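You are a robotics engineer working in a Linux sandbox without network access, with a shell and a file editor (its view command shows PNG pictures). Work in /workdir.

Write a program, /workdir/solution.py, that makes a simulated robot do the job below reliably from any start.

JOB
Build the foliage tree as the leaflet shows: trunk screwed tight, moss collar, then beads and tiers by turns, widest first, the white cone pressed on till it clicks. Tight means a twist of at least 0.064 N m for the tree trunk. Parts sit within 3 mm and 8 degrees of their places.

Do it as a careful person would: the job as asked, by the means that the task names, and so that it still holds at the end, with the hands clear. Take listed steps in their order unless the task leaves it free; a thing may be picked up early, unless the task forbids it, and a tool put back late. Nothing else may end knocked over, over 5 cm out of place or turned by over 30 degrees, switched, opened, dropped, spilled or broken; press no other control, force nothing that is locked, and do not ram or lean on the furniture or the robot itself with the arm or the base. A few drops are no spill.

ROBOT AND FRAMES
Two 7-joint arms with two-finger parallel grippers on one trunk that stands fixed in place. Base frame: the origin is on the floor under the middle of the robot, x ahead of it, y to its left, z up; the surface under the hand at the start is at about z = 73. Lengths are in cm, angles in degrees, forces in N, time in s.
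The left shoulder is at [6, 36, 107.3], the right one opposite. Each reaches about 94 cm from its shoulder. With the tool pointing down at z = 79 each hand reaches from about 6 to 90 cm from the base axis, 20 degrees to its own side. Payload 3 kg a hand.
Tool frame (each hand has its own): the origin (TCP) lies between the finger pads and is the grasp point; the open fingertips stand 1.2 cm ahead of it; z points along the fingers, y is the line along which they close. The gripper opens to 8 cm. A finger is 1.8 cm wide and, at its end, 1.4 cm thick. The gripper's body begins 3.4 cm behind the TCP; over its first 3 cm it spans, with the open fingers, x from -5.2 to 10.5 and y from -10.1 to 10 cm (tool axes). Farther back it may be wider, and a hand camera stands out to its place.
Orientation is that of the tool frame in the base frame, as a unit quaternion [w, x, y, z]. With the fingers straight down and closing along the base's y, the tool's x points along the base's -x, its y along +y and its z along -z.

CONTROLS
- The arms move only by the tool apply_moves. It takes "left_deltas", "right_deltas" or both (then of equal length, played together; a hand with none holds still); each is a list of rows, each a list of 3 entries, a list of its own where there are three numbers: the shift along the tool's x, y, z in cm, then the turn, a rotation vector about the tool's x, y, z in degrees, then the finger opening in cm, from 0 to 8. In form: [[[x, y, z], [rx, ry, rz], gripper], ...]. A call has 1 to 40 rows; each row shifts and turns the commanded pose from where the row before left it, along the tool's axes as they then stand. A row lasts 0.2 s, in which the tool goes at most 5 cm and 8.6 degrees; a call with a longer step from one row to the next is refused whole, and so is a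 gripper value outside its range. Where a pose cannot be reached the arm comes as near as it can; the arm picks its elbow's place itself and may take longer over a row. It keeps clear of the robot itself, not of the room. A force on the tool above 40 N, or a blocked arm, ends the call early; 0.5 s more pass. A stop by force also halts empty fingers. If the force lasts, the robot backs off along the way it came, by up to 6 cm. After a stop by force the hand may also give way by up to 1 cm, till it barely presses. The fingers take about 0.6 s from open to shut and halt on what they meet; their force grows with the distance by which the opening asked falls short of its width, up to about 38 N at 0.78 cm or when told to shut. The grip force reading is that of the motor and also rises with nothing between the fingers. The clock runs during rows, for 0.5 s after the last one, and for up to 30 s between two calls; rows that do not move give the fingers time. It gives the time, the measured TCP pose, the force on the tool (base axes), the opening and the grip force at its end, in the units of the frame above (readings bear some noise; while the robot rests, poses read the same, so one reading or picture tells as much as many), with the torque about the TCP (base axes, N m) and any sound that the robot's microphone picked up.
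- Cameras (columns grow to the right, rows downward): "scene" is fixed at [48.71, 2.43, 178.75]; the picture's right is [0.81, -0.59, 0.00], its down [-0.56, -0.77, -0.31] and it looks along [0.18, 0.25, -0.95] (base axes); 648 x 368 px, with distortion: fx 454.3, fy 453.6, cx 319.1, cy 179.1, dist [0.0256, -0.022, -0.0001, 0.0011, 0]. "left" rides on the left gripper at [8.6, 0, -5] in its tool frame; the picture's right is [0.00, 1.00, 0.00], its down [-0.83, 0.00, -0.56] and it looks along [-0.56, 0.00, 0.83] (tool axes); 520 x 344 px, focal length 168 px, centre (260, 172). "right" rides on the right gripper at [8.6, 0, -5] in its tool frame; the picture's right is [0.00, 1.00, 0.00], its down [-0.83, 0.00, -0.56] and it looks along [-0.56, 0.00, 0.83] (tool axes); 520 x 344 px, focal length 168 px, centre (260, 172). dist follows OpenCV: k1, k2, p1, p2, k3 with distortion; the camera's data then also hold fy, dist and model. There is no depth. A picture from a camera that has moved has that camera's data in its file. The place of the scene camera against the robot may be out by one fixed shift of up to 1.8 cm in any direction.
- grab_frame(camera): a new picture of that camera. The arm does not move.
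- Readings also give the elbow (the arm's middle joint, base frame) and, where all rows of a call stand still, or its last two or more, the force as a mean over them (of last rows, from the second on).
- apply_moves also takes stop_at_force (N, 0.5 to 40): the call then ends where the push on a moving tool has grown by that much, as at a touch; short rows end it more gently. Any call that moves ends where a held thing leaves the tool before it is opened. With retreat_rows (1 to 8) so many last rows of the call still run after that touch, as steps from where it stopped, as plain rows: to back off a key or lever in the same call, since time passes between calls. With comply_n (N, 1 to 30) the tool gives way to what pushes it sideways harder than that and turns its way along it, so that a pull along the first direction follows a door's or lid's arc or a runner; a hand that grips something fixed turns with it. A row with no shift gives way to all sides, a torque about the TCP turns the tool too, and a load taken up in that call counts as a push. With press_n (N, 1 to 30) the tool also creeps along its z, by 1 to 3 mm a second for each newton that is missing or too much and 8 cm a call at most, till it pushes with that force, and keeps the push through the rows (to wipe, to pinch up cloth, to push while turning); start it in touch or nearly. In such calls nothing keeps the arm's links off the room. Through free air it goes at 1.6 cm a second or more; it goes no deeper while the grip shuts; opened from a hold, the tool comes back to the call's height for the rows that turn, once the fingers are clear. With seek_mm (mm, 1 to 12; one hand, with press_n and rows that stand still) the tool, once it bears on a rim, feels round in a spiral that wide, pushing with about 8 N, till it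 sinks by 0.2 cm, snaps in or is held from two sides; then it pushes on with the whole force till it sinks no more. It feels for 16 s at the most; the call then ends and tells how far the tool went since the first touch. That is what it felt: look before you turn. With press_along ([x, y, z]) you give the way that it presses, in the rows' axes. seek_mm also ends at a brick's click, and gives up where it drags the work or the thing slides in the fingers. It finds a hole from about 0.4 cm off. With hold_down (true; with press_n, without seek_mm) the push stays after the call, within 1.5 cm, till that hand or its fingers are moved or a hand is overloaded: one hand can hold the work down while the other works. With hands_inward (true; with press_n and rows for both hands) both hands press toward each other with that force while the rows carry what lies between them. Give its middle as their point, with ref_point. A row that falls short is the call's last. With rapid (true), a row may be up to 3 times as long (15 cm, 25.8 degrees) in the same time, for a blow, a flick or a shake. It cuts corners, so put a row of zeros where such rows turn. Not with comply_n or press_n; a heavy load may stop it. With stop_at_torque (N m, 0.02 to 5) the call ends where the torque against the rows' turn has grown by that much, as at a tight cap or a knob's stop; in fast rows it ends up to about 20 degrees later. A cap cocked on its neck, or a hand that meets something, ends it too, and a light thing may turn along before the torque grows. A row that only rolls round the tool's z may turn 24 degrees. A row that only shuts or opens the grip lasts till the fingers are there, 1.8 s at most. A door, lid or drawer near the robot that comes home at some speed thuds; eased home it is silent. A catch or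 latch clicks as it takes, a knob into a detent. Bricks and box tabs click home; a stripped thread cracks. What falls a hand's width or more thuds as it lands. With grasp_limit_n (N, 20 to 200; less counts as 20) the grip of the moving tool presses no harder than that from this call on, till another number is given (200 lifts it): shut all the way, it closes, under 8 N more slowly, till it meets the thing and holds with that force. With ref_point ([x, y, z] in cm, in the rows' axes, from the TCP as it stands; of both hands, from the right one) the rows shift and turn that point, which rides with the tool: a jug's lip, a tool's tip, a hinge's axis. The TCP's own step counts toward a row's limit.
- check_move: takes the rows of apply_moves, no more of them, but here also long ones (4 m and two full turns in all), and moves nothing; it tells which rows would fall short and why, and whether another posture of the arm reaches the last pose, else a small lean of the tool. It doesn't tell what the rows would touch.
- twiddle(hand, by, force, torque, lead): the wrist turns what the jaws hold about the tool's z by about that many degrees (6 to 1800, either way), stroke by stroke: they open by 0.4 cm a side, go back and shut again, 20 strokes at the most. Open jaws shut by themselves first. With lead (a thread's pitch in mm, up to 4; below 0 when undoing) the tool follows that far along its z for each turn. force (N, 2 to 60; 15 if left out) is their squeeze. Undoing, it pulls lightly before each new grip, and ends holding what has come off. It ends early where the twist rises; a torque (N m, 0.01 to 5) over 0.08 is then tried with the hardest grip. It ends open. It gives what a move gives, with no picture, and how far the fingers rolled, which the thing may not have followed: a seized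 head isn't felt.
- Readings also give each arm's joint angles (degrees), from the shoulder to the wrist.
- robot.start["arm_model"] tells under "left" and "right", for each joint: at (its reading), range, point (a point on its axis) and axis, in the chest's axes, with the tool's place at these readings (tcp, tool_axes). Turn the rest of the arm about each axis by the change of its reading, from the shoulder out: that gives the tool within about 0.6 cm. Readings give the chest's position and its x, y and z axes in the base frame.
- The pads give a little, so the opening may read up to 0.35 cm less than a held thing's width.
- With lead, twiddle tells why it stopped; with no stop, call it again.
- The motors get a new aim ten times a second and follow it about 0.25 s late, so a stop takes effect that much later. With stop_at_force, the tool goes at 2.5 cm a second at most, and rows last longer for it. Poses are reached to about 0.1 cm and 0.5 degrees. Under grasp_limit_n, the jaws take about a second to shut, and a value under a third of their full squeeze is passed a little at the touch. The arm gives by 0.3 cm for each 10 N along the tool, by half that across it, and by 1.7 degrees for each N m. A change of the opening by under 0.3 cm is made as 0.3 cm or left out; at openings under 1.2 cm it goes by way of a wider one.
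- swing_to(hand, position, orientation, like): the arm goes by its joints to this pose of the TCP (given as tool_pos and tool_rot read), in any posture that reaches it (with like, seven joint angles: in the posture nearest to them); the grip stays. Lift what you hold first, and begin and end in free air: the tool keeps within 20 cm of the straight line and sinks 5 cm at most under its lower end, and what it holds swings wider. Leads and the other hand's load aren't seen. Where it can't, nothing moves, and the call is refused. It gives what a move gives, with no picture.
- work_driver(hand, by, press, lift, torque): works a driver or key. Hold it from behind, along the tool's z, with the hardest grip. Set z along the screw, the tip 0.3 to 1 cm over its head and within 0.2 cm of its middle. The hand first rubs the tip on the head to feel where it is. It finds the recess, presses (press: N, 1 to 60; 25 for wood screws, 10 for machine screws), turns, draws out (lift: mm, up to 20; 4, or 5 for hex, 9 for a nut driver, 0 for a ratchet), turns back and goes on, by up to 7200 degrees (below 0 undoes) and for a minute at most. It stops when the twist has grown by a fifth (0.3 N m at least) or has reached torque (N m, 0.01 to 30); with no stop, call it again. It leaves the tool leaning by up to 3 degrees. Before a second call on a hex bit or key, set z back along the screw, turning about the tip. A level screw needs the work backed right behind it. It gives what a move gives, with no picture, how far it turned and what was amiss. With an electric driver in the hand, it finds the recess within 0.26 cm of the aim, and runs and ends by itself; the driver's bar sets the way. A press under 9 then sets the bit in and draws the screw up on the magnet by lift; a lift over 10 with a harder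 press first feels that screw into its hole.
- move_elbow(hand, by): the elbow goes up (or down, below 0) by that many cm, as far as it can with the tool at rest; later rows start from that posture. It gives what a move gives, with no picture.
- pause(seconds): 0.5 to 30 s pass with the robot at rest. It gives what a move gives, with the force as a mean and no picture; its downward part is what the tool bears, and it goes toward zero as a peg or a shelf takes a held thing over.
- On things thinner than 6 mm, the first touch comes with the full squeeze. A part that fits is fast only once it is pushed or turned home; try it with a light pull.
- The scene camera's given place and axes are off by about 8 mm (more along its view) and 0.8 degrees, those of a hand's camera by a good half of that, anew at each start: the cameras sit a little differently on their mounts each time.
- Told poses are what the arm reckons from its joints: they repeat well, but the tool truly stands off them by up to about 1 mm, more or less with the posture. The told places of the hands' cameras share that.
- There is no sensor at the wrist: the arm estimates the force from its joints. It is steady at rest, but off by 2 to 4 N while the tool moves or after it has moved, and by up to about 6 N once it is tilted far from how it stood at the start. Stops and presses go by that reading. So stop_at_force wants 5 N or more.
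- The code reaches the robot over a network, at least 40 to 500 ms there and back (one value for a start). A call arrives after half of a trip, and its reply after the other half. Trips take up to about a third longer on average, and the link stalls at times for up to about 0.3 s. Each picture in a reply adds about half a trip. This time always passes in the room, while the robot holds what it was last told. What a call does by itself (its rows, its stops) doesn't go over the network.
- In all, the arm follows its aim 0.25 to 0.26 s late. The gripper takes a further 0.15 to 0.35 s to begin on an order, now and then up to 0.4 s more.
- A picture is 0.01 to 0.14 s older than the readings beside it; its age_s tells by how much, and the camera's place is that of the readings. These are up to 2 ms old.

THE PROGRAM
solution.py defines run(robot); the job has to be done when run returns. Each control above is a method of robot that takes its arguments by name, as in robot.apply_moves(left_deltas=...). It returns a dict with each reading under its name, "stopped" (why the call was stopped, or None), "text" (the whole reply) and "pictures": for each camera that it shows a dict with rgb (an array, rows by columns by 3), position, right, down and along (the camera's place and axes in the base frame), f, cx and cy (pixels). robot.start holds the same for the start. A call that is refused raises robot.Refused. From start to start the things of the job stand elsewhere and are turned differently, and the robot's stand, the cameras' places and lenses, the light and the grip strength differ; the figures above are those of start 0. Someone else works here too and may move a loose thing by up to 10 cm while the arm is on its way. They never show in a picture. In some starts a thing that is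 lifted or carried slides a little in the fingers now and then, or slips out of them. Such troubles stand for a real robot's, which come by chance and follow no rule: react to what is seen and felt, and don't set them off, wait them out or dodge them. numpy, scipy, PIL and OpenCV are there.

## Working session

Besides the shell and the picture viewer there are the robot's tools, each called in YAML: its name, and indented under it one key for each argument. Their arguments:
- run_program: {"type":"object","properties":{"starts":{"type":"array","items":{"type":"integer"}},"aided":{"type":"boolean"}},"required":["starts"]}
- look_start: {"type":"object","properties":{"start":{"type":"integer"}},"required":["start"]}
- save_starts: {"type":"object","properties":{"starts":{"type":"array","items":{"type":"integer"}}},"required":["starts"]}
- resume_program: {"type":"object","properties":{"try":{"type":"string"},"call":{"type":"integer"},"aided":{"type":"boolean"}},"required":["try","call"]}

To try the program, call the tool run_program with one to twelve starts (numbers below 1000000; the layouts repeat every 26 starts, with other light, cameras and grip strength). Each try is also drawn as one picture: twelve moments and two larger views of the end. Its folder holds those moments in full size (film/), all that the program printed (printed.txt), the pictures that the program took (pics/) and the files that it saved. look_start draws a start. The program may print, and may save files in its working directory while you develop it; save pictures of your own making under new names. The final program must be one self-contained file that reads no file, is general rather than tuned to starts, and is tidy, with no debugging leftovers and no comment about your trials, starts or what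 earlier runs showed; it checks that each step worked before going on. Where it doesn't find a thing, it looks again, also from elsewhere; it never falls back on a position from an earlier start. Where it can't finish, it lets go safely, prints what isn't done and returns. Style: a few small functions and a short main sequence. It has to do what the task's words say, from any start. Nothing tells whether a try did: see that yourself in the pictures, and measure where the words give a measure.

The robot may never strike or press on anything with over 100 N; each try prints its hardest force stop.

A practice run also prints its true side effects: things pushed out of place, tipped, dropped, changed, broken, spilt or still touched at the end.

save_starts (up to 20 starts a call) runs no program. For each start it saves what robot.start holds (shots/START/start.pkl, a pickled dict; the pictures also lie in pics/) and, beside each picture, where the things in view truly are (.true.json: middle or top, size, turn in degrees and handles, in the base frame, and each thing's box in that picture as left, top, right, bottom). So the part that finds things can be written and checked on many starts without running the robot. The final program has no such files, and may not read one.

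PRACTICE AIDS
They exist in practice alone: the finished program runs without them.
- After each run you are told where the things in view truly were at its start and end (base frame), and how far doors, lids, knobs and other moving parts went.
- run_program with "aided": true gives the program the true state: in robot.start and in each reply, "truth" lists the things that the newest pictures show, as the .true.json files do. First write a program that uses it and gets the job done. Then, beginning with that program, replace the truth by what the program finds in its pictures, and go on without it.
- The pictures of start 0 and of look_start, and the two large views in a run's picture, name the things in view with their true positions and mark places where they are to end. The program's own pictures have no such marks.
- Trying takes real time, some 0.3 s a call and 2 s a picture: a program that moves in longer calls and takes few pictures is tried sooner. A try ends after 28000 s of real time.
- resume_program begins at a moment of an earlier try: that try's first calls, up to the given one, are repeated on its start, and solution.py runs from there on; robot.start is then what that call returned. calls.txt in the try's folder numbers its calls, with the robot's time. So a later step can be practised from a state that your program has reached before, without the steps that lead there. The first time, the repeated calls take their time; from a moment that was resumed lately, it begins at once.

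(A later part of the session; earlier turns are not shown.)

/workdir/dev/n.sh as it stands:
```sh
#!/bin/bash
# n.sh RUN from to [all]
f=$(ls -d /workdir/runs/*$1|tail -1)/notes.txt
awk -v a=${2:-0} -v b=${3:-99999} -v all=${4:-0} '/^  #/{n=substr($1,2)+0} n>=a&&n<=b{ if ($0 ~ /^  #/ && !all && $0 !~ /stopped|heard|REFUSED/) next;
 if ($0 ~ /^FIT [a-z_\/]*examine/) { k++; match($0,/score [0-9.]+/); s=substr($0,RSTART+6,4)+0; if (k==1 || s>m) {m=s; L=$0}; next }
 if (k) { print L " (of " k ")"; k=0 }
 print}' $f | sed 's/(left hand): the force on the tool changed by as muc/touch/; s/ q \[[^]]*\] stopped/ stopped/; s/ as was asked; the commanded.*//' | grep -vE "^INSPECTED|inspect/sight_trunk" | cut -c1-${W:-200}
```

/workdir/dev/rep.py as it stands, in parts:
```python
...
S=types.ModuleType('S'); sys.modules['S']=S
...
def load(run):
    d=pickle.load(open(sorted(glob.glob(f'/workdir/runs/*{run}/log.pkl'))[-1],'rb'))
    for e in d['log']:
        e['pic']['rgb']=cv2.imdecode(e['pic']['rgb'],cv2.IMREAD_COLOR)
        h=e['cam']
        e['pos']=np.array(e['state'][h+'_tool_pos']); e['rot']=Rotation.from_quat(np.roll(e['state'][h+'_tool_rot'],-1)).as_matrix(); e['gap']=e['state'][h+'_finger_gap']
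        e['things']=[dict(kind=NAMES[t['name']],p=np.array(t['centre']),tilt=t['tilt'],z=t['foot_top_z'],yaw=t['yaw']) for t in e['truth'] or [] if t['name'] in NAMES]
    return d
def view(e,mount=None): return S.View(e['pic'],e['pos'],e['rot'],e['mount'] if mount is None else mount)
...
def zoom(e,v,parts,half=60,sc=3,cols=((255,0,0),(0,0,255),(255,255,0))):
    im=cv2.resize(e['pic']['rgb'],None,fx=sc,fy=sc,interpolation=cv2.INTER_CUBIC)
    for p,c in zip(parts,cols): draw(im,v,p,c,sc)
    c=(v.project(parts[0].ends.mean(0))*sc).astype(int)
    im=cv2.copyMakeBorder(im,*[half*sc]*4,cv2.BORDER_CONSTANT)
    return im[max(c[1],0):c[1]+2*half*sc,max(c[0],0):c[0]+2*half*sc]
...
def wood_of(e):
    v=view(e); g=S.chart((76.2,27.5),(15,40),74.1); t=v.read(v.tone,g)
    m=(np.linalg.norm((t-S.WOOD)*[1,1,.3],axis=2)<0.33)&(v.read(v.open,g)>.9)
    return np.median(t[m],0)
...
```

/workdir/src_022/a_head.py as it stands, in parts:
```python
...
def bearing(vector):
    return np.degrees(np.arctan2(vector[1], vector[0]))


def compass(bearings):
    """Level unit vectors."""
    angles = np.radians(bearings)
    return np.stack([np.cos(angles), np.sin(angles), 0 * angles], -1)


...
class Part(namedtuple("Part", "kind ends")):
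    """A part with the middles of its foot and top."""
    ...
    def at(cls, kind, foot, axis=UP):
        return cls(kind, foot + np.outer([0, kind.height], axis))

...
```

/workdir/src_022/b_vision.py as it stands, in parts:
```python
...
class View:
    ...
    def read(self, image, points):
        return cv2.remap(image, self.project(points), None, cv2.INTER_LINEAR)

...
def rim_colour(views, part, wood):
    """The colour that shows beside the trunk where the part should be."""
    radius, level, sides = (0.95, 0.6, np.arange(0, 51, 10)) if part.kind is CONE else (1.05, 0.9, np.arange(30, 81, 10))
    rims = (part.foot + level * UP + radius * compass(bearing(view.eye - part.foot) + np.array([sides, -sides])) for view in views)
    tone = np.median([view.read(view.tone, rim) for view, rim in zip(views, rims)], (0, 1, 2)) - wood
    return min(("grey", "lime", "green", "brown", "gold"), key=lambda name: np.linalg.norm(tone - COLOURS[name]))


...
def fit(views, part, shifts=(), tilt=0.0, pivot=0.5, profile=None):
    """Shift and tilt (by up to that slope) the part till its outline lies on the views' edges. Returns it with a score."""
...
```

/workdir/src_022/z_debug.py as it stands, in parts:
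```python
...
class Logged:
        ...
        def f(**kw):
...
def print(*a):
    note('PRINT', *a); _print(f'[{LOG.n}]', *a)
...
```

```bash
cd /workdir/dev; W=170 ./n.sh 023_start249 830 1200 | grep -v "^SWING" | cut -c1-170; cat > v1.py <<'EOF'
from rep import *
import sys
d=load(sys.argv[1]); L=d['log']
ims=[L[int(i)]['pic']['rgb'] for i in sys.argv[2:]]
while len(ims)%2: ims.append(ims[0]*0)
im=np.vstack([np.hstack(ims[i:i+2]) for i in range(0,len(ims),2)])
im=cv2.resize(im,None,fx=1.5,fy=1.5,interpolation=cv2.INTER_CUBIC)
cv2.imwrite('/workdir/pics/v.png',im[...,::-1])
EOF
python v1.py 023_start249 87 90 91 92 120 121
```

```text
SURVEY done=3 pic161 base(67.8,27.5):0.66 widest ti(69.5,36.5):0.45 wide tier(83.0,-3.0):0.62 middle ti(81.5,11.8):0.50 narrow ti(79.5,42.8):0.50 narrowest(69.0,50.0):0.6
FIT examine widest tier pic163 score 0.56 foot [69.81 37.48 76.78] moved [0.29 0.98 1.73] axis [0. 0. 1.] err [0.31 0.28] top -3.42 tilt 18 (of 3)
EXAMINED widest tier [69.76 37.48 76.84] [0. 0. 1.] err [0.26 0.28] top -3.36 tilt 18
FIT fetch/relocate/take widest tier pic164 score 0.70 foot [69.75 37.38 76.84] moved [-0.01 -0.1   0.  ] axis [0. 0. 1.] err [0.25 0.18] top -3.36 tilt 18
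  #863 1787s apply fetch/relocate/take [69.77, 37.43, 79.98] gap 4.6 F [-3.6, 0.4, 1.0] stopped in row 3 touchh
PRINT Setback: the fingers landed on something by the widest tier
SURVEY done=3 pic169 base(67.8,27.5):0.67 widest ti(69.0,36.5):0.44 wide tier(83.5,-2.8):0.64 middle ti(81.5,11.8):0.49 narrow ti(79.5,42.8):0.49 narrowest(69.3,50.0):0.6
FIT examine widest tier pic171 score 0.52 foot [69.58 37.44 76.93] moved [0.56 0.94 1.87] axis [0. 0. 1.] err [0.28 0.34] top -3.27 tilt 18 (of 3)
PRINT Setback: the widest tier has gone from its place
SURVEY done=3 pic176 base(67.8,27.5):0.65 widest ti(69.0,36.8):0.46 wide tier(83.0,-2.5):0.62 middle ti(81.3,11.5):0.46 narrow ti(79.5,42.5):0.49 narrowest(69.3,50.0):0.6
FIT examine widest tier pic178 score 0.52 foot [69.64 37.42 76.81] moved [0.62 0.67 1.76] axis [0. 0. 1.] err [0.34 0.32] top -3.39 tilt 18 (of 3)
PRINT Setback: the widest tier has gone from its place
SURVEY done=3 pic183 base(67.8,27.2):0.65 widest ti(69.3,36.5):0.45 wide tier(83.0,-3.0):0.62 middle ti(81.3,11.8):0.49 narrow ti(79.5,42.8):0.50 narrowest(69.0,50.0):0.6
FIT examine widest tier pic185 score 0.55 foot [70.93 37.33 75.05] moved [1.66 0.83 0.  ] axis [0. 0. 1.] err [1.63 0.23] top -5.15 tilt 18 (of 3)
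EXAMINED widest tier [70.93 37.33 75.05] [0. 0. 1.] err [1.63 0.23] top -5.15 tilt 18
FIT fetch/relocate/take widest tier pic186 score 0.47 foot [71.43 36.89 75.05] moved [ 0.49 -0.44  0.  ] axis [0. 0. 1.] err [ 2.13 -0.21] top -5.15 tilt 18
  #950 1960s apply fetch/relocate/take [71.21, 37.15, 79.94] gap 4.6 F [-3.9, 1.6, 1.8] stopped in row 1 touchh
PRINT Setback: stopped in row 1 touchh
SURVEY done=3 pic191 base(67.8,27.5):0.65 widest ti(69.0,36.5):0.44 wide tier(83.5,-2.8):0.64 middle ti(81.3,11.8):0.46 narrow ti(79.5,42.8):0.51 narrowest(69.3,50.0):0.6
FIT examine widest tier pic193 score 0.55 foot [69.16 37.5  76.88] moved [0.14 1.   0.83] axis [0. 0. 1.] err [0.16 0.3 ] top -3.42 tilt 18 (of 3)
EXAMINED widest tier [69.16 37.5  76.88] [0. 0. 1.] err [0.16 0.3 ] top -3.42 tilt 18
FIT fetch/relocate/take widest tier pic194 score 0.75 foot [68.93 37.64 76.88] moved [-0.23  0.13  0.  ] axis [0. 0. 1.] err [-0.07  0.44] top -3.42 tilt 18
  #985 2031s apply fetch/relocate/take [68.93, 37.64, 80.17] gap 4.6 F [-2.9, 1.2, 0.2] stopped in row 3 touchh
PRINT Setback: the fingers landed on something by the widest tier
SURVEY done=3 pic199 base(67.8,27.5):0.64 widest ti(68.8,37.0):0.46 wide tier(83.3,-2.8):0.62 middle ti(81.5,11.5):0.49 narrow ti(79.8,42.5):0.49 narrowest(69.3,50.0):0.6
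FIT examine widest tier pic201 score 0.56 foot [69.24 37.42 76.75] moved [0.47 0.42 1.7 ] axis [0. 0. 1.] err [0.34 0.22] top -3.65 tilt 18 (of 3)
EXAMINED widest tier [69.24 37.42 76.75] [0. 0. 1.] err [0.34 0.22] top -3.65 tilt 18
FIT fetch/relocate/take widest tier pic202 score 0.72 foot [69.   37.67 76.75] moved [-0.23  0.26  0.  ] axis [0. 0. 1.] err [0.1  0.47] top -3.65 tilt 18
  #1020 2104s apply fetch/relocate/take [69.09, 37.69, 79.95] gap 4.6 F [-2.4, 2.2, 0.6] stopped in row 3 touchh
PRINT Setback: the fingers landed on something by the widest tier
SURVEY done=3 pic207 base(67.8,27.5):0.66 widest ti(69.0,36.5):0.46 wide tier(83.0,-3.0):0.63 middle ti(81.3,11.8):0.50 narrow ti(79.5,42.8):0.51 narrowest(69.0,50.0):0.6
FIT examine widest tier pic209 score 0.54 foot [69.33 37.44 76.81] moved [0.31 0.94 1.76] axis [0. 0. 1.] err [0.33 0.34] top -3.49 tilt 18 (of 3)
EXAMINED widest tier [69.3  37.45 76.83] [0. 0. 1.] err [0.3  0.35] top -3.47 tilt 18
FIT fetch/relocate/take widest tier pic210 score 0.62 foot [69.1  37.4  76.83] moved [-0.21 -0.05  0.  ] axis [0. 0. 1.] err [0.1 0.3] top -3.47 tilt 18
  #1055 2177s apply fetch/relocate/take [69.12, 37.44, 80.03] gap 4.6 F [-1.2, -0.3, 0.3] stopped in row 3 touchh
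PRINT Setback: the fingers landed on something by the widest tier
SURVEY done=3 pic215 base(67.8,27.5):0.65 widest ti(69.0,36.5):0.45 wide tier(83.5,-2.8):0.65 middle ti(81.3,11.8):0.49 narrow ti(79.3,42.8):0.50 narrowest(69.3,50.2):0.6
FIT examine widest tier pic217 score 0.54 foot [69.3  37.36 76.83] moved [0.28 0.86 1.78] axis [0. 0. 1.] err [0.2  0.26] top -3.47 tilt 18 (of 3)
EXAMINED widest tier [69.22 37.37 76.9 ] [0. 0. 1.] err [0.12 0.27] top -3.40 tilt 18
FIT fetch/relocate/take widest tier pic218 score 0.72 foot [69.21 37.5  76.9 ] moved [-0.01  0.13  0.  ] axis [0. 0. 1.] err [0.11 0.4 ] top -3.40 tilt 18
  #1090 2247s apply fetch/relocate/take [69.23, 37.43, 80.36] gap 4.6 F [-4.9, 0.9, -0.6] stopped in row 3 touchh
PRINT Setback: the fingers landed on something by the widest tier
SURVEY done=3 pic223 base(67.8,27.5):0.64 widest ti(69.0,36.5):0.44 wide tier(83.8,-2.8):0.63 middle ti(81.5,11.5):0.48 narrow ti(79.3,42.8):0.49 narrowest(69.3,50.0):0.6
FIT examine widest tier pic225 score 0.54 foot [69.27 37.35 76.96] moved [0.25 0.85 0.91] axis [0. 0. 1.] err [0.17 0.25] top -3.34 tilt 18 (of 3)
EXAMINED widest tier [69.27 37.35 76.96] [0. 0. 1.] err [0.17 0.25] top -3.34 tilt 18
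FIT fetch/relocate/take widest tier pic226 score 0.74 foot [69.18 37.36 76.96] moved [-0.09  0.01  0.  ] axis [0. 0. 1.] err [0.08 0.26] top -3.34 tilt 18
  #1125 2320s apply fetch/relocate/take [69.15, 37.36, 79.58] gap 4.6 F [-3.6, -0.6, -0.2] stopped in row 4 touchh
SURVEY done=3 pic231 base(67.8,27.8):0.70 widest ti(65.5,-3.5):0.57 wide tier(83.5,-2.8):0.65 middle ti(81.5,11.8):0.48 narrow ti(79.5,42.8):0.50 narrowest(69.5,50.0):0.6
FIT examine widest tier pic233 score 0.72 foot [65.54 -4.35 75.05] moved [ 0.02 -0.85  0.  ] axis [0. 0. 1.] err [0.04 0.05] top 0.05 tilt 0 (of 1)
EXAMINED widest tier [65.54 -4.35 75.05] [0. 0. 1.] err [0.04 0.05] top 0.05 tilt 0
FIT fetch/take widest tier pic234 score 0.73 foot [65.51 -4.34 75.05] moved [-0.03  0.02  0.  ] axis [0. 0. 1.] err [0.01 0.06] top 0.05 tilt 0
  #1178 2431s apply tch/mount_part/touch_off [67.61, 26.43, 95.53] gap 2.5 F [-4.0, -1.7, 1.8] stopped in row 14 touch
TOUCHED widest tier slid -0.02 [67.66 26.42 93.95]
  #1185 2442s apply fetch/mount_part/lower [67.47, 27.52, 92.7] gap 2.5 F [-2.5, -1.7, 0.8] stopped in row 20 touch
  #1188 2446s apply fetch/mount_part/lower [67.63, 27.49, 91.65] gap 2.5 F [-5.2, -0.9, 0.1] stopped in row 10 touch
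LOWERED widest tier [67.73 27.7  88.63] goal [67.57 27.51 88.65]
PRINT Not done (the fingers landed on something by the widest tier): widest tier, bead, wide tier, bead, middle tier, bead, narrow tier, bead, narrowest tier, white cone.
CPU 66.660150867
```

View /workdir/pics/v.png

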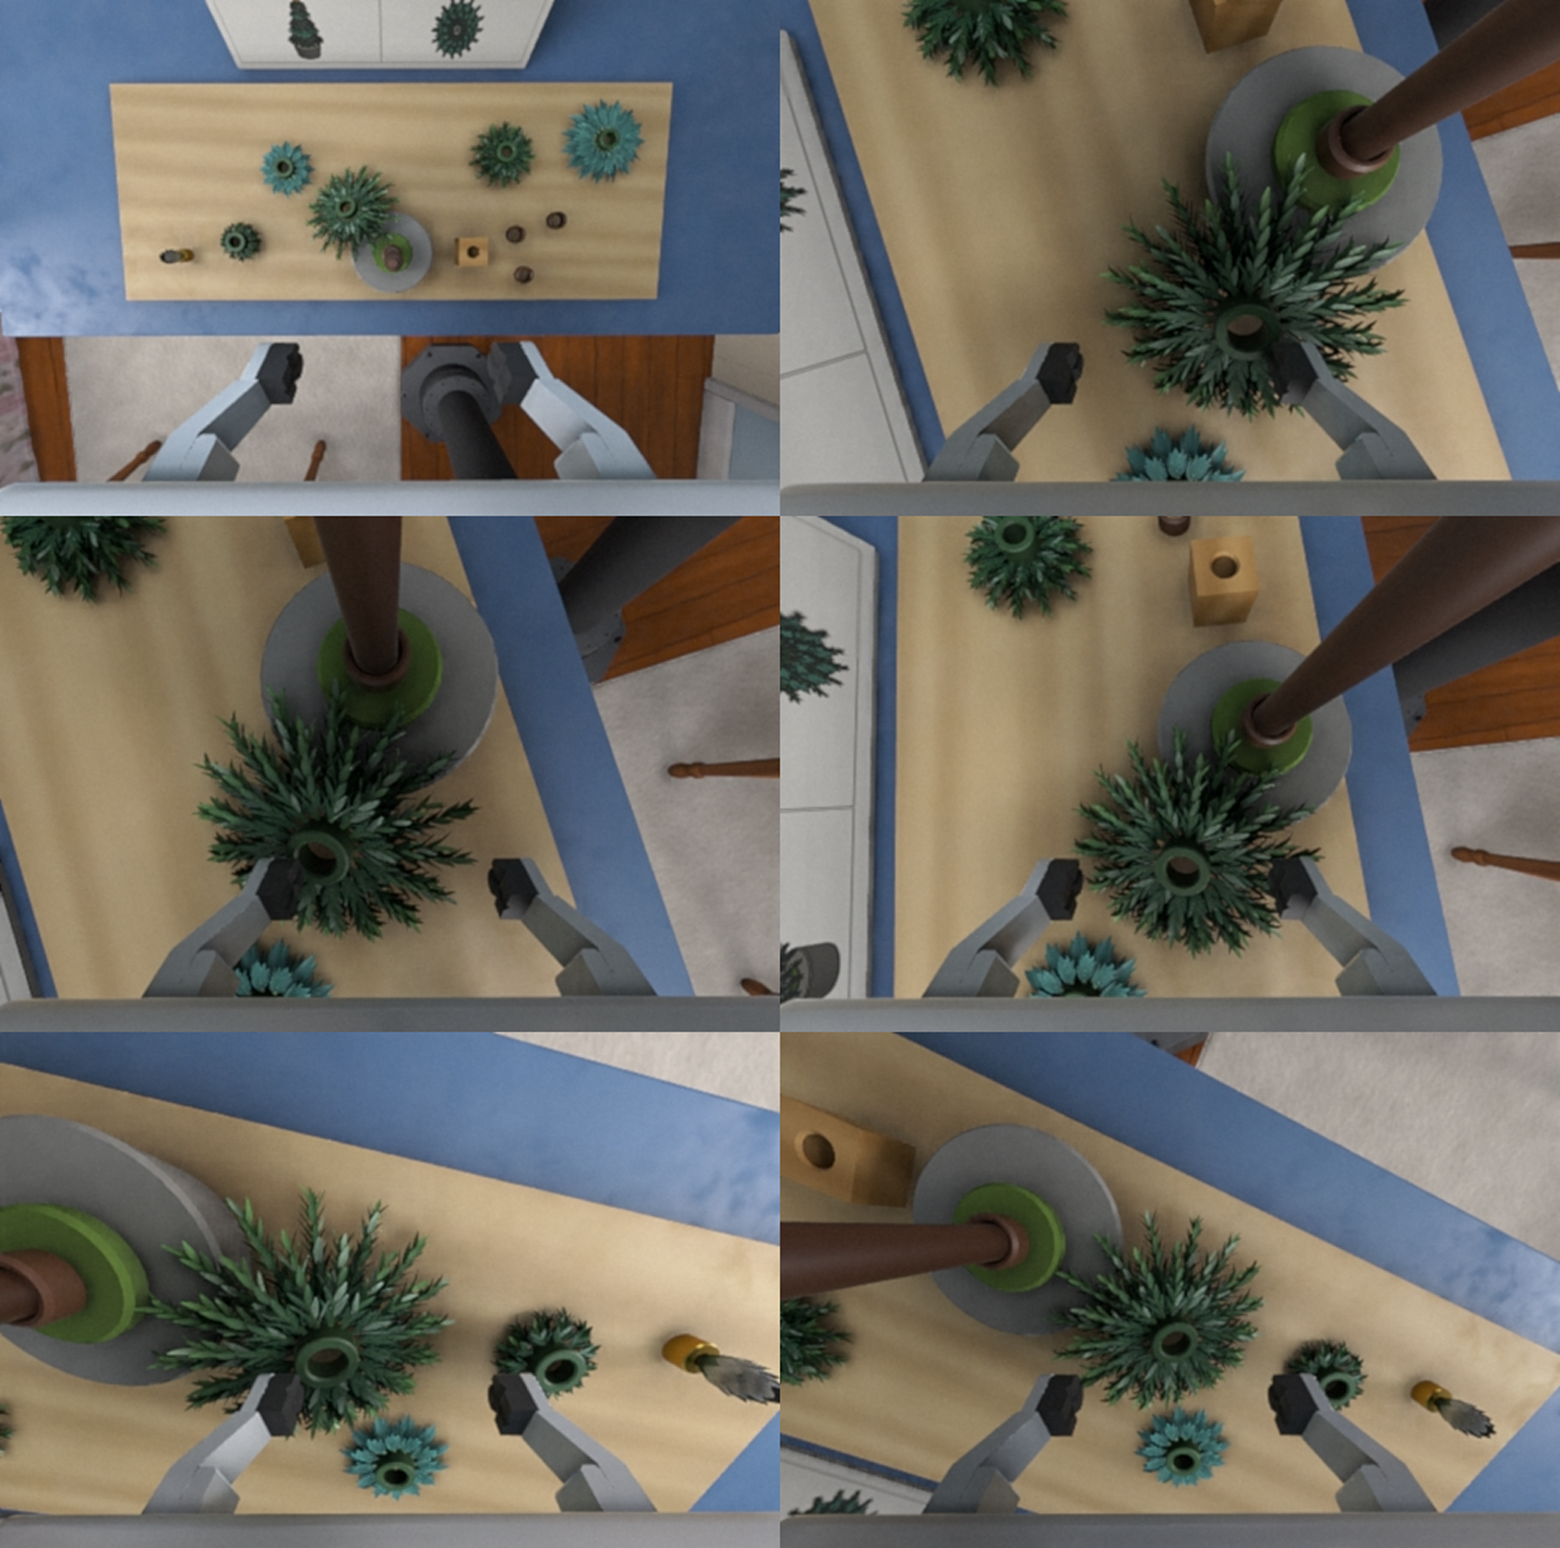

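```bash
cd /workdir/dev; W=210 ./n.sh 023_start244 795 960 ; echo ======; W=210 ./n.sh 023_start247 800 860;  echo ======; W=210 ./n.sh 023_start248 800 860
```

```text
SWING fetch/take room 5.4 z [ 0.31  0.14 -0.94] y [ 0.41 -0.91 -0.  ] q [ -35.   13.   16.  115.   -9.   33. -170.]
FIT fetch/take white cone pic137 score 0.63 foot [67.6  58.31 74.14] moved [-0.02  0.02  0.  ] axis [0. 0. 1.] err [0.   0.01] top 0.04 tilt 0
SWING fetch/mount_part/carry room 4.5 z [ 0.34 -0.   -0.94] y [-0. -1. -0.] q [  12.    7.   -4.  123.   -4.   31. -169.]
  #813 1646s apply tch/mount_part/touch_off [67.5, 26.69, 94.92] gap 1.96 F [-0.9, -1.1, -2.7] stopped in row 14 touch
TOUCHED white cone slid -0.00 [67.48 26.71 93.89]
  #818 1651s apply fetch/mount_part/lower [67.61, 27.47, 94.67] gap 1.96 F [0.5, -1.8, -1.2] stopped in row 7 touchh
  #821 1656s apply fetch/mount_part/lower [67.69, 27.49, 94.05] gap 1.96 F [0.1, -4.0, -1.5] stopped in row 7 touchh
LOWERED white cone [67.67 27.49 92.47] goal [67.55 27.54 92.14]
  #822 1659s apply ch/mount_part/press_cone [67.73, 27.47, 93.9] gap 1.96 F [-1.2, -6.2, 17.9] q [8, 16, 0, 126, -7, 18, -166] heard: snap
SURVEY done=12 pic142 widest ti(67.7,27.7):0.58 white con(59.9,-13.0):0.00 [stray white con(59.9,-13.0):0.00 []]
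PRINT Setback: the white cone is not in sight
SWING free_tip/straddle room 19.0 z [ 0.  0. -1.] y [ 0. -1.  0.] q [   8.   15.   -0.  105.   -0.   60. -172.]
SURVEY done=12 pic147 widest ti(67.7,28.0):0.63 white con(59.9,-13.0):0.00 [stray white con(94.7,49.0):0.38 [94.69 48.95 73.44]]
FIT examine white cone pic149 score 0.60 foot [93.63 45.04 74.91] moved [-0.72 -1.03  0.42] axis [0.07 0.93 0.36] err [26.08 19.6 ] top -20.08 tilt 0 (of 27)
EXAMINED white cone [93.63 45.04 74.91] [0.07 0.93 0.36] err [26.08 19.6 ] top -20.08 tilt 0
SWING fetch/take None
SWING fetch/relocate/take None
SWING fetch/relocate/take None
SWING fetch/relocate/take None
SWING fetch/relocate/take None
SWING fetch/relocate/take None
SWING fetch/relocate/take None
SWING fetch/relocate/take None
SWING fetch/relocate/take None
SWING fetch/relocate/take None
SWING fetch/relocate/take None
SWING fetch/relocate/take None
SWING fetch/relocate/take None
SWING fetch/relocate/take None
SWING fetch/relocate/take None
SWING fetch/relocate/take None
SWING fetch/relocate/take None
SWING fetch/relocate/take None
SWING fetch/relocate/take None
SWING fetch/relocate/take None
SWING fetch/relocate/take None
SWING fetch/relocate/take None
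SWING fetch/relocate/take None
SWING fetch/relocate/take None
SWING fetch/relocate/take None
SWING fetch/relocate/take None
SWING fetch/relocate/take None
SWING fetch/relocate/take None
SWING fetch/relocate/take None
SWING fetch/relocate/take None
SWING fetch/relocate/take None
SWING fetch/relocate/take None
SWING fetch/relocate/take None
SWING fetch/relocate/take None
SWING fetch/relocate/take None
SWING fetch/relocate/take None
SWING fetch/relocate/take None
SWING fetch/relocate/take None
SWING fetch/relocate/take None
SWING fetch/relocate/take None
SWING fetch/relocate/take None
SWING fetch/relocate/take None
SWING fetch/relocate/take None
SWING fetch/relocate/take None
SWING fetch/relocate/take None
SWING fetch/relocate/take None
SWING fetch/relocate/take None
SWING fetch/relocate/take None
SWING fetch/relocate/take None
SWING fetch/relocate/take None
SWING fetch/relocate/take None
SWING fetch/relocate/take None
SWING fetch/relocate/take None
SWING fetch/relocate/take None
SWING fetch/relocate/take None
SWING fetch/relocate/take None
SWING fetch/relocate/take None
SWING fetch/relocate/take None
SWING fetch/relocate/take None
SWING fetch/relocate/take None
SWING fetch/relocate/take None
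SWING fetch/relocate/take None
SWING fetch/relocate/take None
SWING fetch/relocate/take None
SWING fetch/relocate/take None
SWING fetch/relocate/take None
SWING fetch/relocate/take None
SWING fetch/relocate/take None
SWING fetch/relocate/take None
SWING fetch/relocate/take None
SWING fetch/relocate/take None
SWING fetch/relocate/take None
SWING fetch/relocate/take None
SWING fetch/relocate/take None
SWING fetch/relocate/take None
SWING fetch/relocate/take None
SWING fetch/relocate/take None
SWING fetch/relocate/take None
SWING fetch/relocate/take None
SWING fetch/relocate/take None
SWING fetch/relocate/take None
SWING fetch/relocate/take None
SWING fetch/relocate/take None
SWING fetch/relocate/take None
SWING fetch/relocate/take None
SWING fetch/relocate/take None
SWING fetch/relocate/take None
SWING fetch/relocate/take None
SWING fetch/relocate/take None
SWING fetch/relocate/take None
SWING fetch/relocate/take None
SWING fetch/relocate/take None
SWING fetch/relocate/take None
SWING fetch/relocate/take None
SWING fetch/relocate/take None
SWING fetch/relocate/take None
SWING fetch/relocate/take None
SWING fetch/relocate/take None
SWING fetch/relocate/take None
SWING fetch/relocate/take None
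SWING fetch/relocate/take None
SWING fetch/relocate/take None
SWING fetch/relocate/take None
SWING fetch/relocate/take None
SWING fetch/relocate/take None
SWING fetch/relocate/take None
SWING fetch/relocate/take None
SWING fetch/relocate/take None
SWING fetch/relocate/take None
SWING fetch/relocate/take None
SWING fetch/relocate/take None
SWING fetch/relocate/take None
SWING fetch/relocate/take None
SWING fetch/relocate/take None
SWING fetch/relocate/take None
SWING fetch/relocate/take None
SWING fetch/relocate/take None
SWING fetch/relocate/take None
SWING fetch/relocate/take None
SWING fetch/relocate/take None
SWING fetch/relocate/take None
SWING fetch/relocate/take None
SWING fetch/relocate/take None
SWING fetch/relocate/take None
SWING fetch/relocate/take None
SWING fetch/relocate/take None
SWING fetch/relocate/take None
SWING fetch/relocate/take None
SWING fetch/relocate/take None
SWING fetch/relocate/take None
SWING fetch/relocate/take None
SWING fetch/relocate/take None
SWING fetch/relocate/take None
SWING fetch/relocate/take None
SWING fetch/relocate/take None
SWING fetch/relocate/take None
SWING fetch/relocate/take None
SWING fetch/relocate/take None
SWING fetch/relocate/take None
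SWING fetch/relocate/take None
SWING fetch/relocate/take None
SWING fetch/relocate/take None
SWING fetch/relocate/take None
SWING fetch/relocate/take None
SWING fetch/relocate/take None
SWING fetch/relocate/take None
SWING fetch/relocate/take None
SWING fetch/relocate/take None
SWING fetch/relocate/take None
SWING fetch/relocate/take None
SWING fetch/relocate/take None
SWING fetch/relocate/take None
SWING fetch/relocate/take None
SWING fetch/relocate/take None
SWING fetch/relocate/take None
HANDS right
HANDS left
PRINT Setback: the arm can't get to where it would look from
SURVEY done=12 pic154 widest ti(67.9,27.7):0.59 white con(53.4,5.5):0.25 [stray white con(53.4,5.7):0.26 []]
PRINT Setback: the white cone is not in sight
SWING free_tip/straddle room 19.0 z [ 0.  0. -1.] y [ 0. -1.  0.] q [   8.   15.   -0.  105.   -0.   60. -172.]
SURVEY done=12 pic159 widest ti(67.7,27.7):0.59 white con(59.9,-13.0):0.00 [stray white con(94.7,49.0):0.39 [94.69 48.95 73.44]]
FIT examine white cone pic161 score 0.58 foot [93.63 48.57 75.06] moved [-1.13 -0.98  0.57] axis [ 0.06 -0.96  0.26] err [26.06 19.15] top -20.34 tilt 0 (of 27)
EXAMINED white cone [93.84 45.57 75.92] [-0.05  0.98 -0.18] err [26.03 20.23] top -20.58 tilt 0
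SWING fetch/take None
SWING fetch/relocate/take None
SWING fetch/relocate/take None
SWING fetch/relocate/take None
SWING fetch/relocate/take None
SWING fetch/relocate/take None
SWING fetch/relocate/take None
SWING fetch/relocate/take None
SWING fetch/relocate/take None
SWING fetch/relocate/take None
SWING fetch/relocate/take None
SWING fetch/relocate/take None
SWING fetch/relocate/take None
SWING fetch/relocate/take None
SWING fetch/relocate/take None
SWING fetch/relocate/take None
SWING fetch/relocate/take None
SWING fetch/relocate/take None
SWING fetch/relocate/take None
SWING fetch/relocate/take None
SWING fetch/relocate/take None
SWING fetch/relocate/take None
SWING fetch/relocate/take None
SWING fetch/relocate/take None
SWING fetch/relocate/take None
SWING fetch/relocate/take None
SWING fetch/relocate/take None
SWING fetch/relocate/take None
SWING fetch/relocate/take None
SWING fetch/relocate/take None
SWING fetch/relocate/take None
SWING fetch/relocate/take None
SWING fetch/relocate/take None
SWING fetch/relocate/take None
SWING fetch/relocate/take None
SWING fetch/relocate/take None
SWING fetch/relocate/take None
SWING fetch/relocate/take None
SWING fetch/relocate/take None
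SWING fetch/relocate/take None
SWING fetch/relocate/take None
SWING fetch/relocate/take None
SWING fetch/relocate/take None
SWING fetch/relocate/take None
SWING fetch/relocate/take None
SWING fetch/relocate/take None
SWING fetch/relocate/take None
SWING fetch/relocate/take None
SWING fetch/relocate/take None
SWING fetch/relocate/take None
SWING fetch/relocate/take None
SWING fetch/relocate/take None
SWING fetch/relocate/take None
SWING fetch/relocate/take None
SWING fetch/relocate/take None
SWING fetch/relocate/take None
SWING fetch/relocate/take None
SWING fetch/relocate/take None
SWING fetch/relocate/take None
SWING fetch/relocate/take None
SWING fetch/relocate/take None
SWING fetch/relocate/take None
SWING fetch/relocate/take None
SWING fetch/relocate/take None
SWING fetch/relocate/take None
SWING fetch/relocate/take None
SWING fetch/relocate/take None
SWING fetch/relocate/take None
SWING fetch/relocate/take None
SWING fetch/relocate/take None
SWING fetch/relocate/take None
SWING fetch/relocate/take None
SWING fetch/relocate/take None
SWING fetch/relocate/take None
SWING fetch/relocate/take None
SWING fetch/relocate/take None
SWING fetch/relocate/take None
SWING fetch/relocate/take None
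SWING fetch/relocate/take None
SWING fetch/relocate/take None
SWING fetch/relocate/take None
SWING fetch/relocate/take None
SWING fetch/relocate/take None
SWING fetch/relocate/take None
SWING fetch/relocate/take None
SWING fetch/relocate/take None
SWING fetch/relocate/take None
SWING fetch/relocate/take None
SWING fetch/relocate/take None
SWING fetch/relocate/take None
SWING fetch/relocate/take None
SWING fetch/relocate/take None
SWING fetch/relocate/take None
SWING fetch/relocate/take None
SWING fetch/relocate/take None
SWING fetch/relocate/take None
SWING fetch/relocate/take None
SWING fetch/relocate/take None
SWING fetch/relocate/take None
SWING fetch/relocate/take None
SWING fetch/relocate/take None
SWING fetch/relocate/take None
SWING fetch/relocate/take None
SWING fetch/relocate/take None
SWING fetch/relocate/take None
SWING fetch/relocate/take None
SWING fetch/relocate/take None
SWING fetch/relocate/take None
SWING fetch/relocate/take None
SWING fetch/relocate/take None
SWING fetch/relocate/take None
SWING fetch/relocate/take None
SWING fetch/relocate/take None
SWING fetch/relocate/take None
SWING fetch/relocate/take None
SWING fetch/relocate/take None
SWING fetch/relocate/take None
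SWING fetch/relocate/take None
SWING fetch/relocate/take None
SWING fetch/relocate/take None
SWING fetch/relocate/take None
SWING fetch/relocate/take None
SWING fetch/relocate/take None
SWING fetch/relocate/take None
SWING fetch/relocate/take None
SWING fetch/relocate/take None
SWING fetch/relocate/take None
SWING fetch/relocate/take None
SWING fetch/relocate/take None
SWING fetch/relocate/take None
SWING fetch/relocate/take None
SWING fetch/relocate/take None
SWING fetch/relocate/take None
SWING fetch/relocate/take None
SWING fetch/relocate/take None
SWING fetch/relocate/take None
SWING fetch/relocate/take None
SWING fetch/relocate/take None
SWING fetch/relocate/take None
SWING fetch/relocate/take None
SWING fetch/relocate/take None
SWING fetch/relocate/take None
SWING fetch/relocate/take None
SWING fetch/relocate/take None
SWING fetch/relocate/take None
SWING fetch/relocate/take None
SWING fetch/relocate/take None
SWING fetch/relocate/take None
SWING fetch/relocate/take None
SWING fetch/relocate/take None
SWING fetch/relocate/take None
SWING fetch/relocate/take None
SWING fetch/relocate/take None
SWING fetch/relocate/take None
SWING fetch/relocate/take None
HANDS right
HANDS left
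PRINT Setback: the arm can't get to where it would look from
PRINT The tree is built.
CPU 49.437669101000004
======
SWING fetch/mount_part/carry room 4.6 z [ 0.34 -0.   -0.94] y [-0.01 -1.    0.  ] q [  12.    7.   -4.  122.   -4.   31. -169.]
  #810 1782s apply tch/mount_part/touch_off [67.59, 26.59, 94.93] gap 2.0 F [-1.3, -1.0, 0.9] stopped in row 14 touch
TOUCHED white cone slid -0.03 [67.62 26.58 93.94]
LOWERED white cone [67.74 27.47 92.5 ] goal [67.65 27.5  92.16]
  #818 1794s apply ch/mount_part/press_cone [67.74, 27.46, 93.95] gap 2.0 F [-6.9, -0.1, 24.5] q [9, 16, -1, 126, -8, 18, -166] heard: snap
SURVEY done=12 pic143 widest ti(67.8,27.9):0.59 white con(60.8,-13.6):0.00 [stray white con(60.8,-13.6):0.00 []]
PRINT Setback: the white cone is not in sight
SWING free_tip/straddle room 19.0 z [ 0.  0. -1.] y [ 0. -1.  0.] q [   8.   15.    0.  105.    0.   60. -172.]
PRINT The tree is built.
CPU 33.864424598
======
SWING fetch/mount_part/carry room 4.4 z [ 0.18 -0.   -0.98] y [-0. -1. -0.] q [   9.   10.   -1.  114.   -2.   46. -171.]
  #809 1838s apply tch/mount_part/touch_off [67.81, 26.63, 94.76] gap 2.01 F [-0.3, 0.2, -0.7] stopped in row 14 touch
TOUCHED white cone slid -0.06 [67.8  26.61 93.89]
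  #814 1846s apply fetch/mount_part/lower [67.8, 27.48, 93.89] gap 2.01 F [-0.5, 0.5, -0.3] stopped in row 9 touchh
LOWERED white cone [67.77 27.48 92.43] goal [67.75 27.49 92.1 ]
  #815 1850s apply ch/mount_part/press_cone [67.84, 27.44, 93.74] gap 2.01 F [-2.6, -0.8, 17.7] q [6, 18, 2, 118, -3, 33, -170] heard: snap
SURVEY done=12 pic143 widest ti(67.7,27.7):0.60 white con(60.2,-12.8):0.00 [stray white con(60.2,-12.8):0.00 []]
PRINT Setback: the white cone is not in sight
SWING free_tip/straddle room 19.0 z [ 0.  0. -1.] y [ 0. -1.  0.] q [   8.   15.    0.  105.   -0.   60. -172.]
PRINT The tree is built.
CPU 33.684966496
```

```bash
cd /workdir/dev; sed -i 's/| cut -c1-${W:-200}/| uniq | cut -c1-${W:-200}/' n.sh; cat > t44.py <<'EOF'
from rep import *
import sys,os
ims=[]
for r in sorted(glob.glob('/workdir/runs/02[23]_*')):
    d=load(os.path.basename(r)); L=d['log']; wood=wood_of(L[1])
    idx=[i for i,e in enumerate(L) if e['tag'].startswith('inspect') and e['done']==12]
    for i in idx[::2][:3]:
        V=[view(L[i]),view(L[i+1])]
        T=[t for t in L[i]['things'] if t['kind']=='white cone']
        if not T or T[0]['p'][2]<93: continue
        c=T[0]['p']; F=[f for f in d['fits'] if f['tag'].endswith('sight_trunk') and f['pic']<i][-1]
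        part=S.Part.at(S.CONE,np.r_[F['ends'][0,:2],L[i]['floor']+4+14.0])
        sides=np.arange(0,51,10)
        rims=[part.foot+0.6*S.UP+0.95*S.compass(S.bearing(v.eye-part.foot)+np.array([sides,-sides])) for v in V]
        tone=np.median([v.read(v.tone,rim) for v,rim in zip(V,rims)],(0,1,2))-wood
        print(r[-12:],i,S.rim_colour(V,part,wood),tone,'wood',wood,'eye',V[0].eye-part.foot,'fit %.2f'%S.fit(V,part,0.6*S.LEVEL)[1],c-part.middle)
        if i==idx[0] and '023' in r and len(ims)<8:
            ims.append(zoom(L[i],V[0],[part],35,5))
show_=np.vstack([np.hstack(ims[:4]),np.hstack(ims[4:8])]); cv2.imwrite('/workdir/pics/v.png',show_[...,::-1])
EOF
python t44.py
```

```text
/022_start10 160 gold [-0.13 -0.58 -0.53] wood [-0.48 -0.36  2.69] eye [ 6.37  3.85 16.71] fit 0.73 [0.04 0.   0.17]
022_start115 144 gold [ 0.06 -0.5  -0.44] wood [-0.36 -0.26  2.63] eye [ 6.32  3.91 17.24] fit 0.70 [ 0.12 -0.03  0.19]
s/022_start2 157 gold [ 0.24 -0.5  -0.51] wood [-0.42 -0.32  2.59] eye [ 6.12  3.38 15.9 ] fit 0.75 [ 0.02 -0.05  0.18]
022_start206 153 gold [ 0.18 -0.54 -0.33] wood [-0.28 -0.3   2.61] eye [ 6.07  4.16 17.1 ] fit 0.73 [0.06 0.14 0.1 ]
022_start230 177 gold [-0.04 -0.53 -0.38] wood [-0.59 -0.34  2.58] eye [ 6.21  3.85 15.22] fit 0.70 [ 0.14 -0.12  0.21]
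022_start239 147 gold [ 0.25 -0.48 -0.42] wood [-0.15 -0.2   2.67] eye [ 5.46  3.63 15.76] fit 0.68 [ 0.04 -0.04  0.2 ]
s/022_start3 139 gold [ 0.07 -0.52 -0.39] wood [-0.61 -0.33  2.53] eye [ 6.02  3.42 16.45] fit 0.67 [ 0.09 -0.04  0.13]
s/022_start9 187 gold [ 0.08 -0.48 -0.37] wood [-0.36 -0.31  2.67] eye [ 6.08  3.95 16.69] fit 0.63 [ 0.07 -0.05  0.14]
023_start240 145 gold [ 0.17 -0.51 -0.49] wood [-0.27 -0.26  2.68] eye [ 5.87  4.28 15.89] fit 0.70 [ 0.14 -0.05  0.23]
023_start241 157 gold [ 0.18 -0.55 -0.51] wood [-0.38 -0.26  2.62] eye [ 6.12  4.03 15.7 ] fit 0.65 [-0.07  0.04  0.17]
023_start243 212 gold [ 0.13 -0.57 -0.38] wood [-0.28 -0.29  2.54] eye [ 6.81  3.97 16.54] fit 0.69 [ 0.08 -0.01  0.19]
023_start244 138 green [ 0.27 -0.45 -0.43] wood [-0.53 -0.33  2.55] eye [ 5.99  3.97 16.68] fit 0.72 [ 0.15 -0.14  0.16]
023_start244 143 green [ 0.39 -0.48 -0.41] wood [-0.53 -0.33  2.55] eye [ 5.96  3.91 16.62] fit 0.72 [ 0.15 -0.14  0.16]
023_start244 150 green [ 0.27 -0.47 -0.39] wood [-0.53 -0.33  2.55] eye [ 6.    3.96 16.63] fit 0.73 [ 0.15 -0.14  0.16]
023_start245 139 gold [ 0.12 -0.44 -0.37] wood [-0.49 -0.31  2.53] eye [ 5.99  3.85 16.86] fit 0.66 [ 0.07 -0.15  0.24]
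023_start246 138 gold [ 0.12 -0.47 -0.42] wood [-0.38 -0.27  2.69] eye [ 5.85  4.44 16.66] fit 0.67 [0.05 0.02 0.2 ]
023_start247 139 green [ 0.34 -0.51 -0.43] wood [-0.45 -0.31  2.54] eye [ 5.55  4.33 16.41] fit 0.71 [-0.05 -0.1   0.14]
023_start247 144 gold [ 0.1  -0.55 -0.43] wood [-0.45 -0.31  2.54] eye [ 5.56  4.28 16.44] fit 0.70 [ 0.05 -0.1   0.14]
023_start248 139 green [ 0.28 -0.48 -0.44] wood [-0.43 -0.31  2.54] eye [ 6.06  3.91 16.2 ] fit 0.65 [ 0.05 -0.09  0.2 ]
023_start248 144 gold [ 0.12 -0.56 -0.4 ] wood [-0.43 -0.31  2.54] eye [ 6.11  3.87 16.19] fit 0.65 [ 0.05 -0.09  0.2 ]
023_start250 139 gold [ 0.19 -0.52 -0.44] wood [-0.3  -0.25  2.66] eye [ 6.08  3.9  16.  ] fit 0.67 [-0.01 -0.15  0.16]
023_start251 155 gold [ 0.12 -0.48 -0.31] wood [-0.22 -0.29  2.56] eye [ 6.26  3.59 16.43] fit 0.71 [ 0.15 -0.15  0.12]
```

View /workdir/pics/v.png

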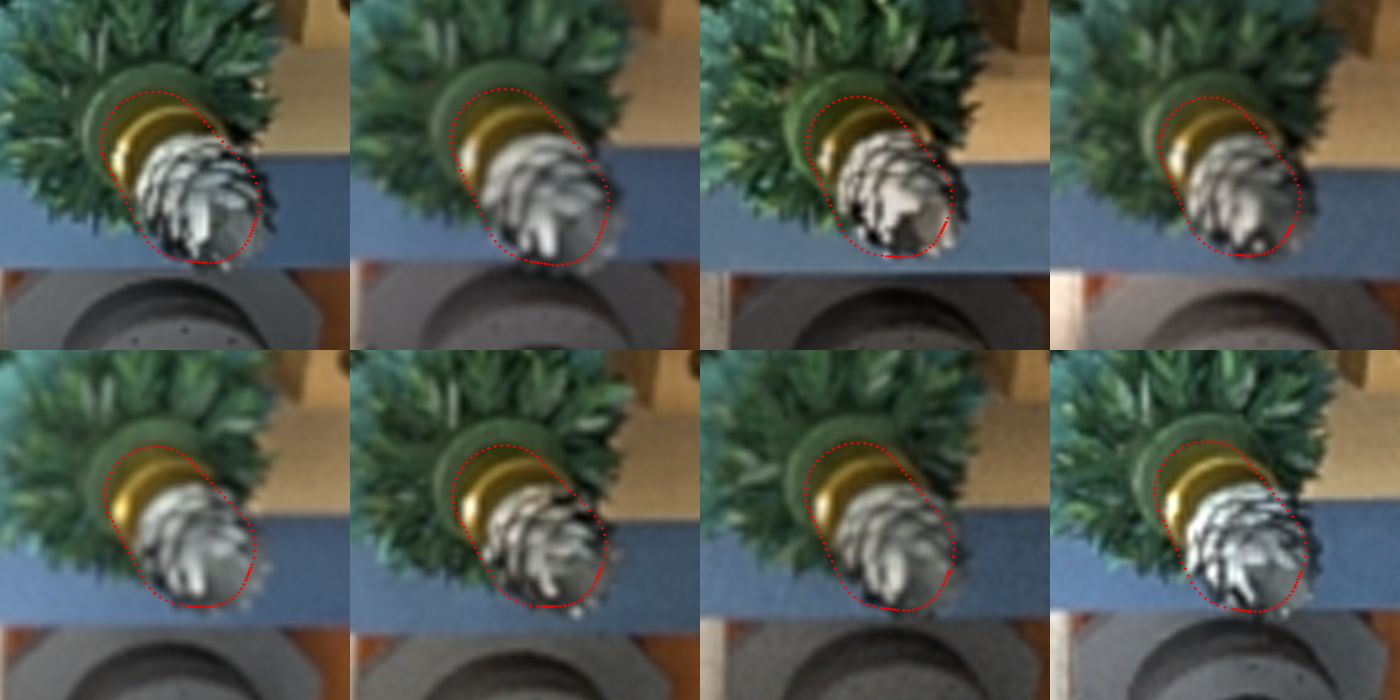

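```bash
cd /workdir/dev; cat > t45.py <<'EOF'
from rep import *
import sys,os
R={}
for r in sorted(glob.glob('/workdir/runs/02[23]_*')):
    d=load(os.path.basename(r)); L=d['log']; wood=wood_of(L[1])
    idx=[i for i,e in enumerate(L) if e['tag'].startswith('inspect') and e['done']>=11]
    for i in idx[::2][:5]:
        V=[view(L[i]),view(L[i+1])]
        T=[t for t in L[i]['things'] if t['kind']=='white cone']
        on=bool(T and T[0]['p'][2]>93)
        F=[f for f in d['fits'] if f['tag'].endswith('sight_trunk') and f['pic']<i][-1]
        part=S.Part.at(S.CONE,np.r_[F['ends'][0,:2],L[i]['floor']+4+14.1])
        sides=np.arange(0,51,10); row=[S.fit(V,part,0.4*S.LEVEL)[1]]
        for lev in (0.6,0.9,1.2,1.5):
            rims=[part.foot+lev*S.UP+0.95*S.compass(S.bearing(v.eye-part.foot)+np.array([sides,-sides])) for v in V]
            row+=list(np.median([v.read(v.tone,rim) for v,rim in zip(V,rims)],(0,1,2))-wood)
        R.setdefault((on,L[i]['done']),[]).append(row)
for k,v in R.items(): print(k,len(v)); print(np.min(v,0)); print(np.max(v,0))
EOF
python t45.py
```

```text
(False, 11) 27
[ 0.31 -0.36  0.09 -0.56 -0.41  0.08 -0.63 -0.45  0.05 -0.67 -0.47  0.01 -0.64]
[ 0.47  1.17  0.39 -0.05  1.09  0.41 -0.05  1.05  0.43 -0.02  1.05  0.43 -0.06]
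(True, 12) 22
[ 0.64 -0.17 -0.6  -0.51 -0.17 -0.5  -0.4  -0.23 -0.51 -0.39 -0.33 -0.6  -0.57]
[ 0.77  0.35 -0.43 -0.3   0.17 -0.38 -0.2   0.07 -0.35 -0.18 -0.03 -0.47 -0.26]
(False, 12) 13
[ 0.46 -0.15  0.04 -0.7  -0.1   0.11 -0.56 -0.13  0.12 -0.54 -0.19  0.1  -0.54]
[ 0.54  0.17  0.1  -0.46  0.07  0.16 -0.4   0.01  0.18 -0.45 -0.09  0.16 -0.49]
```

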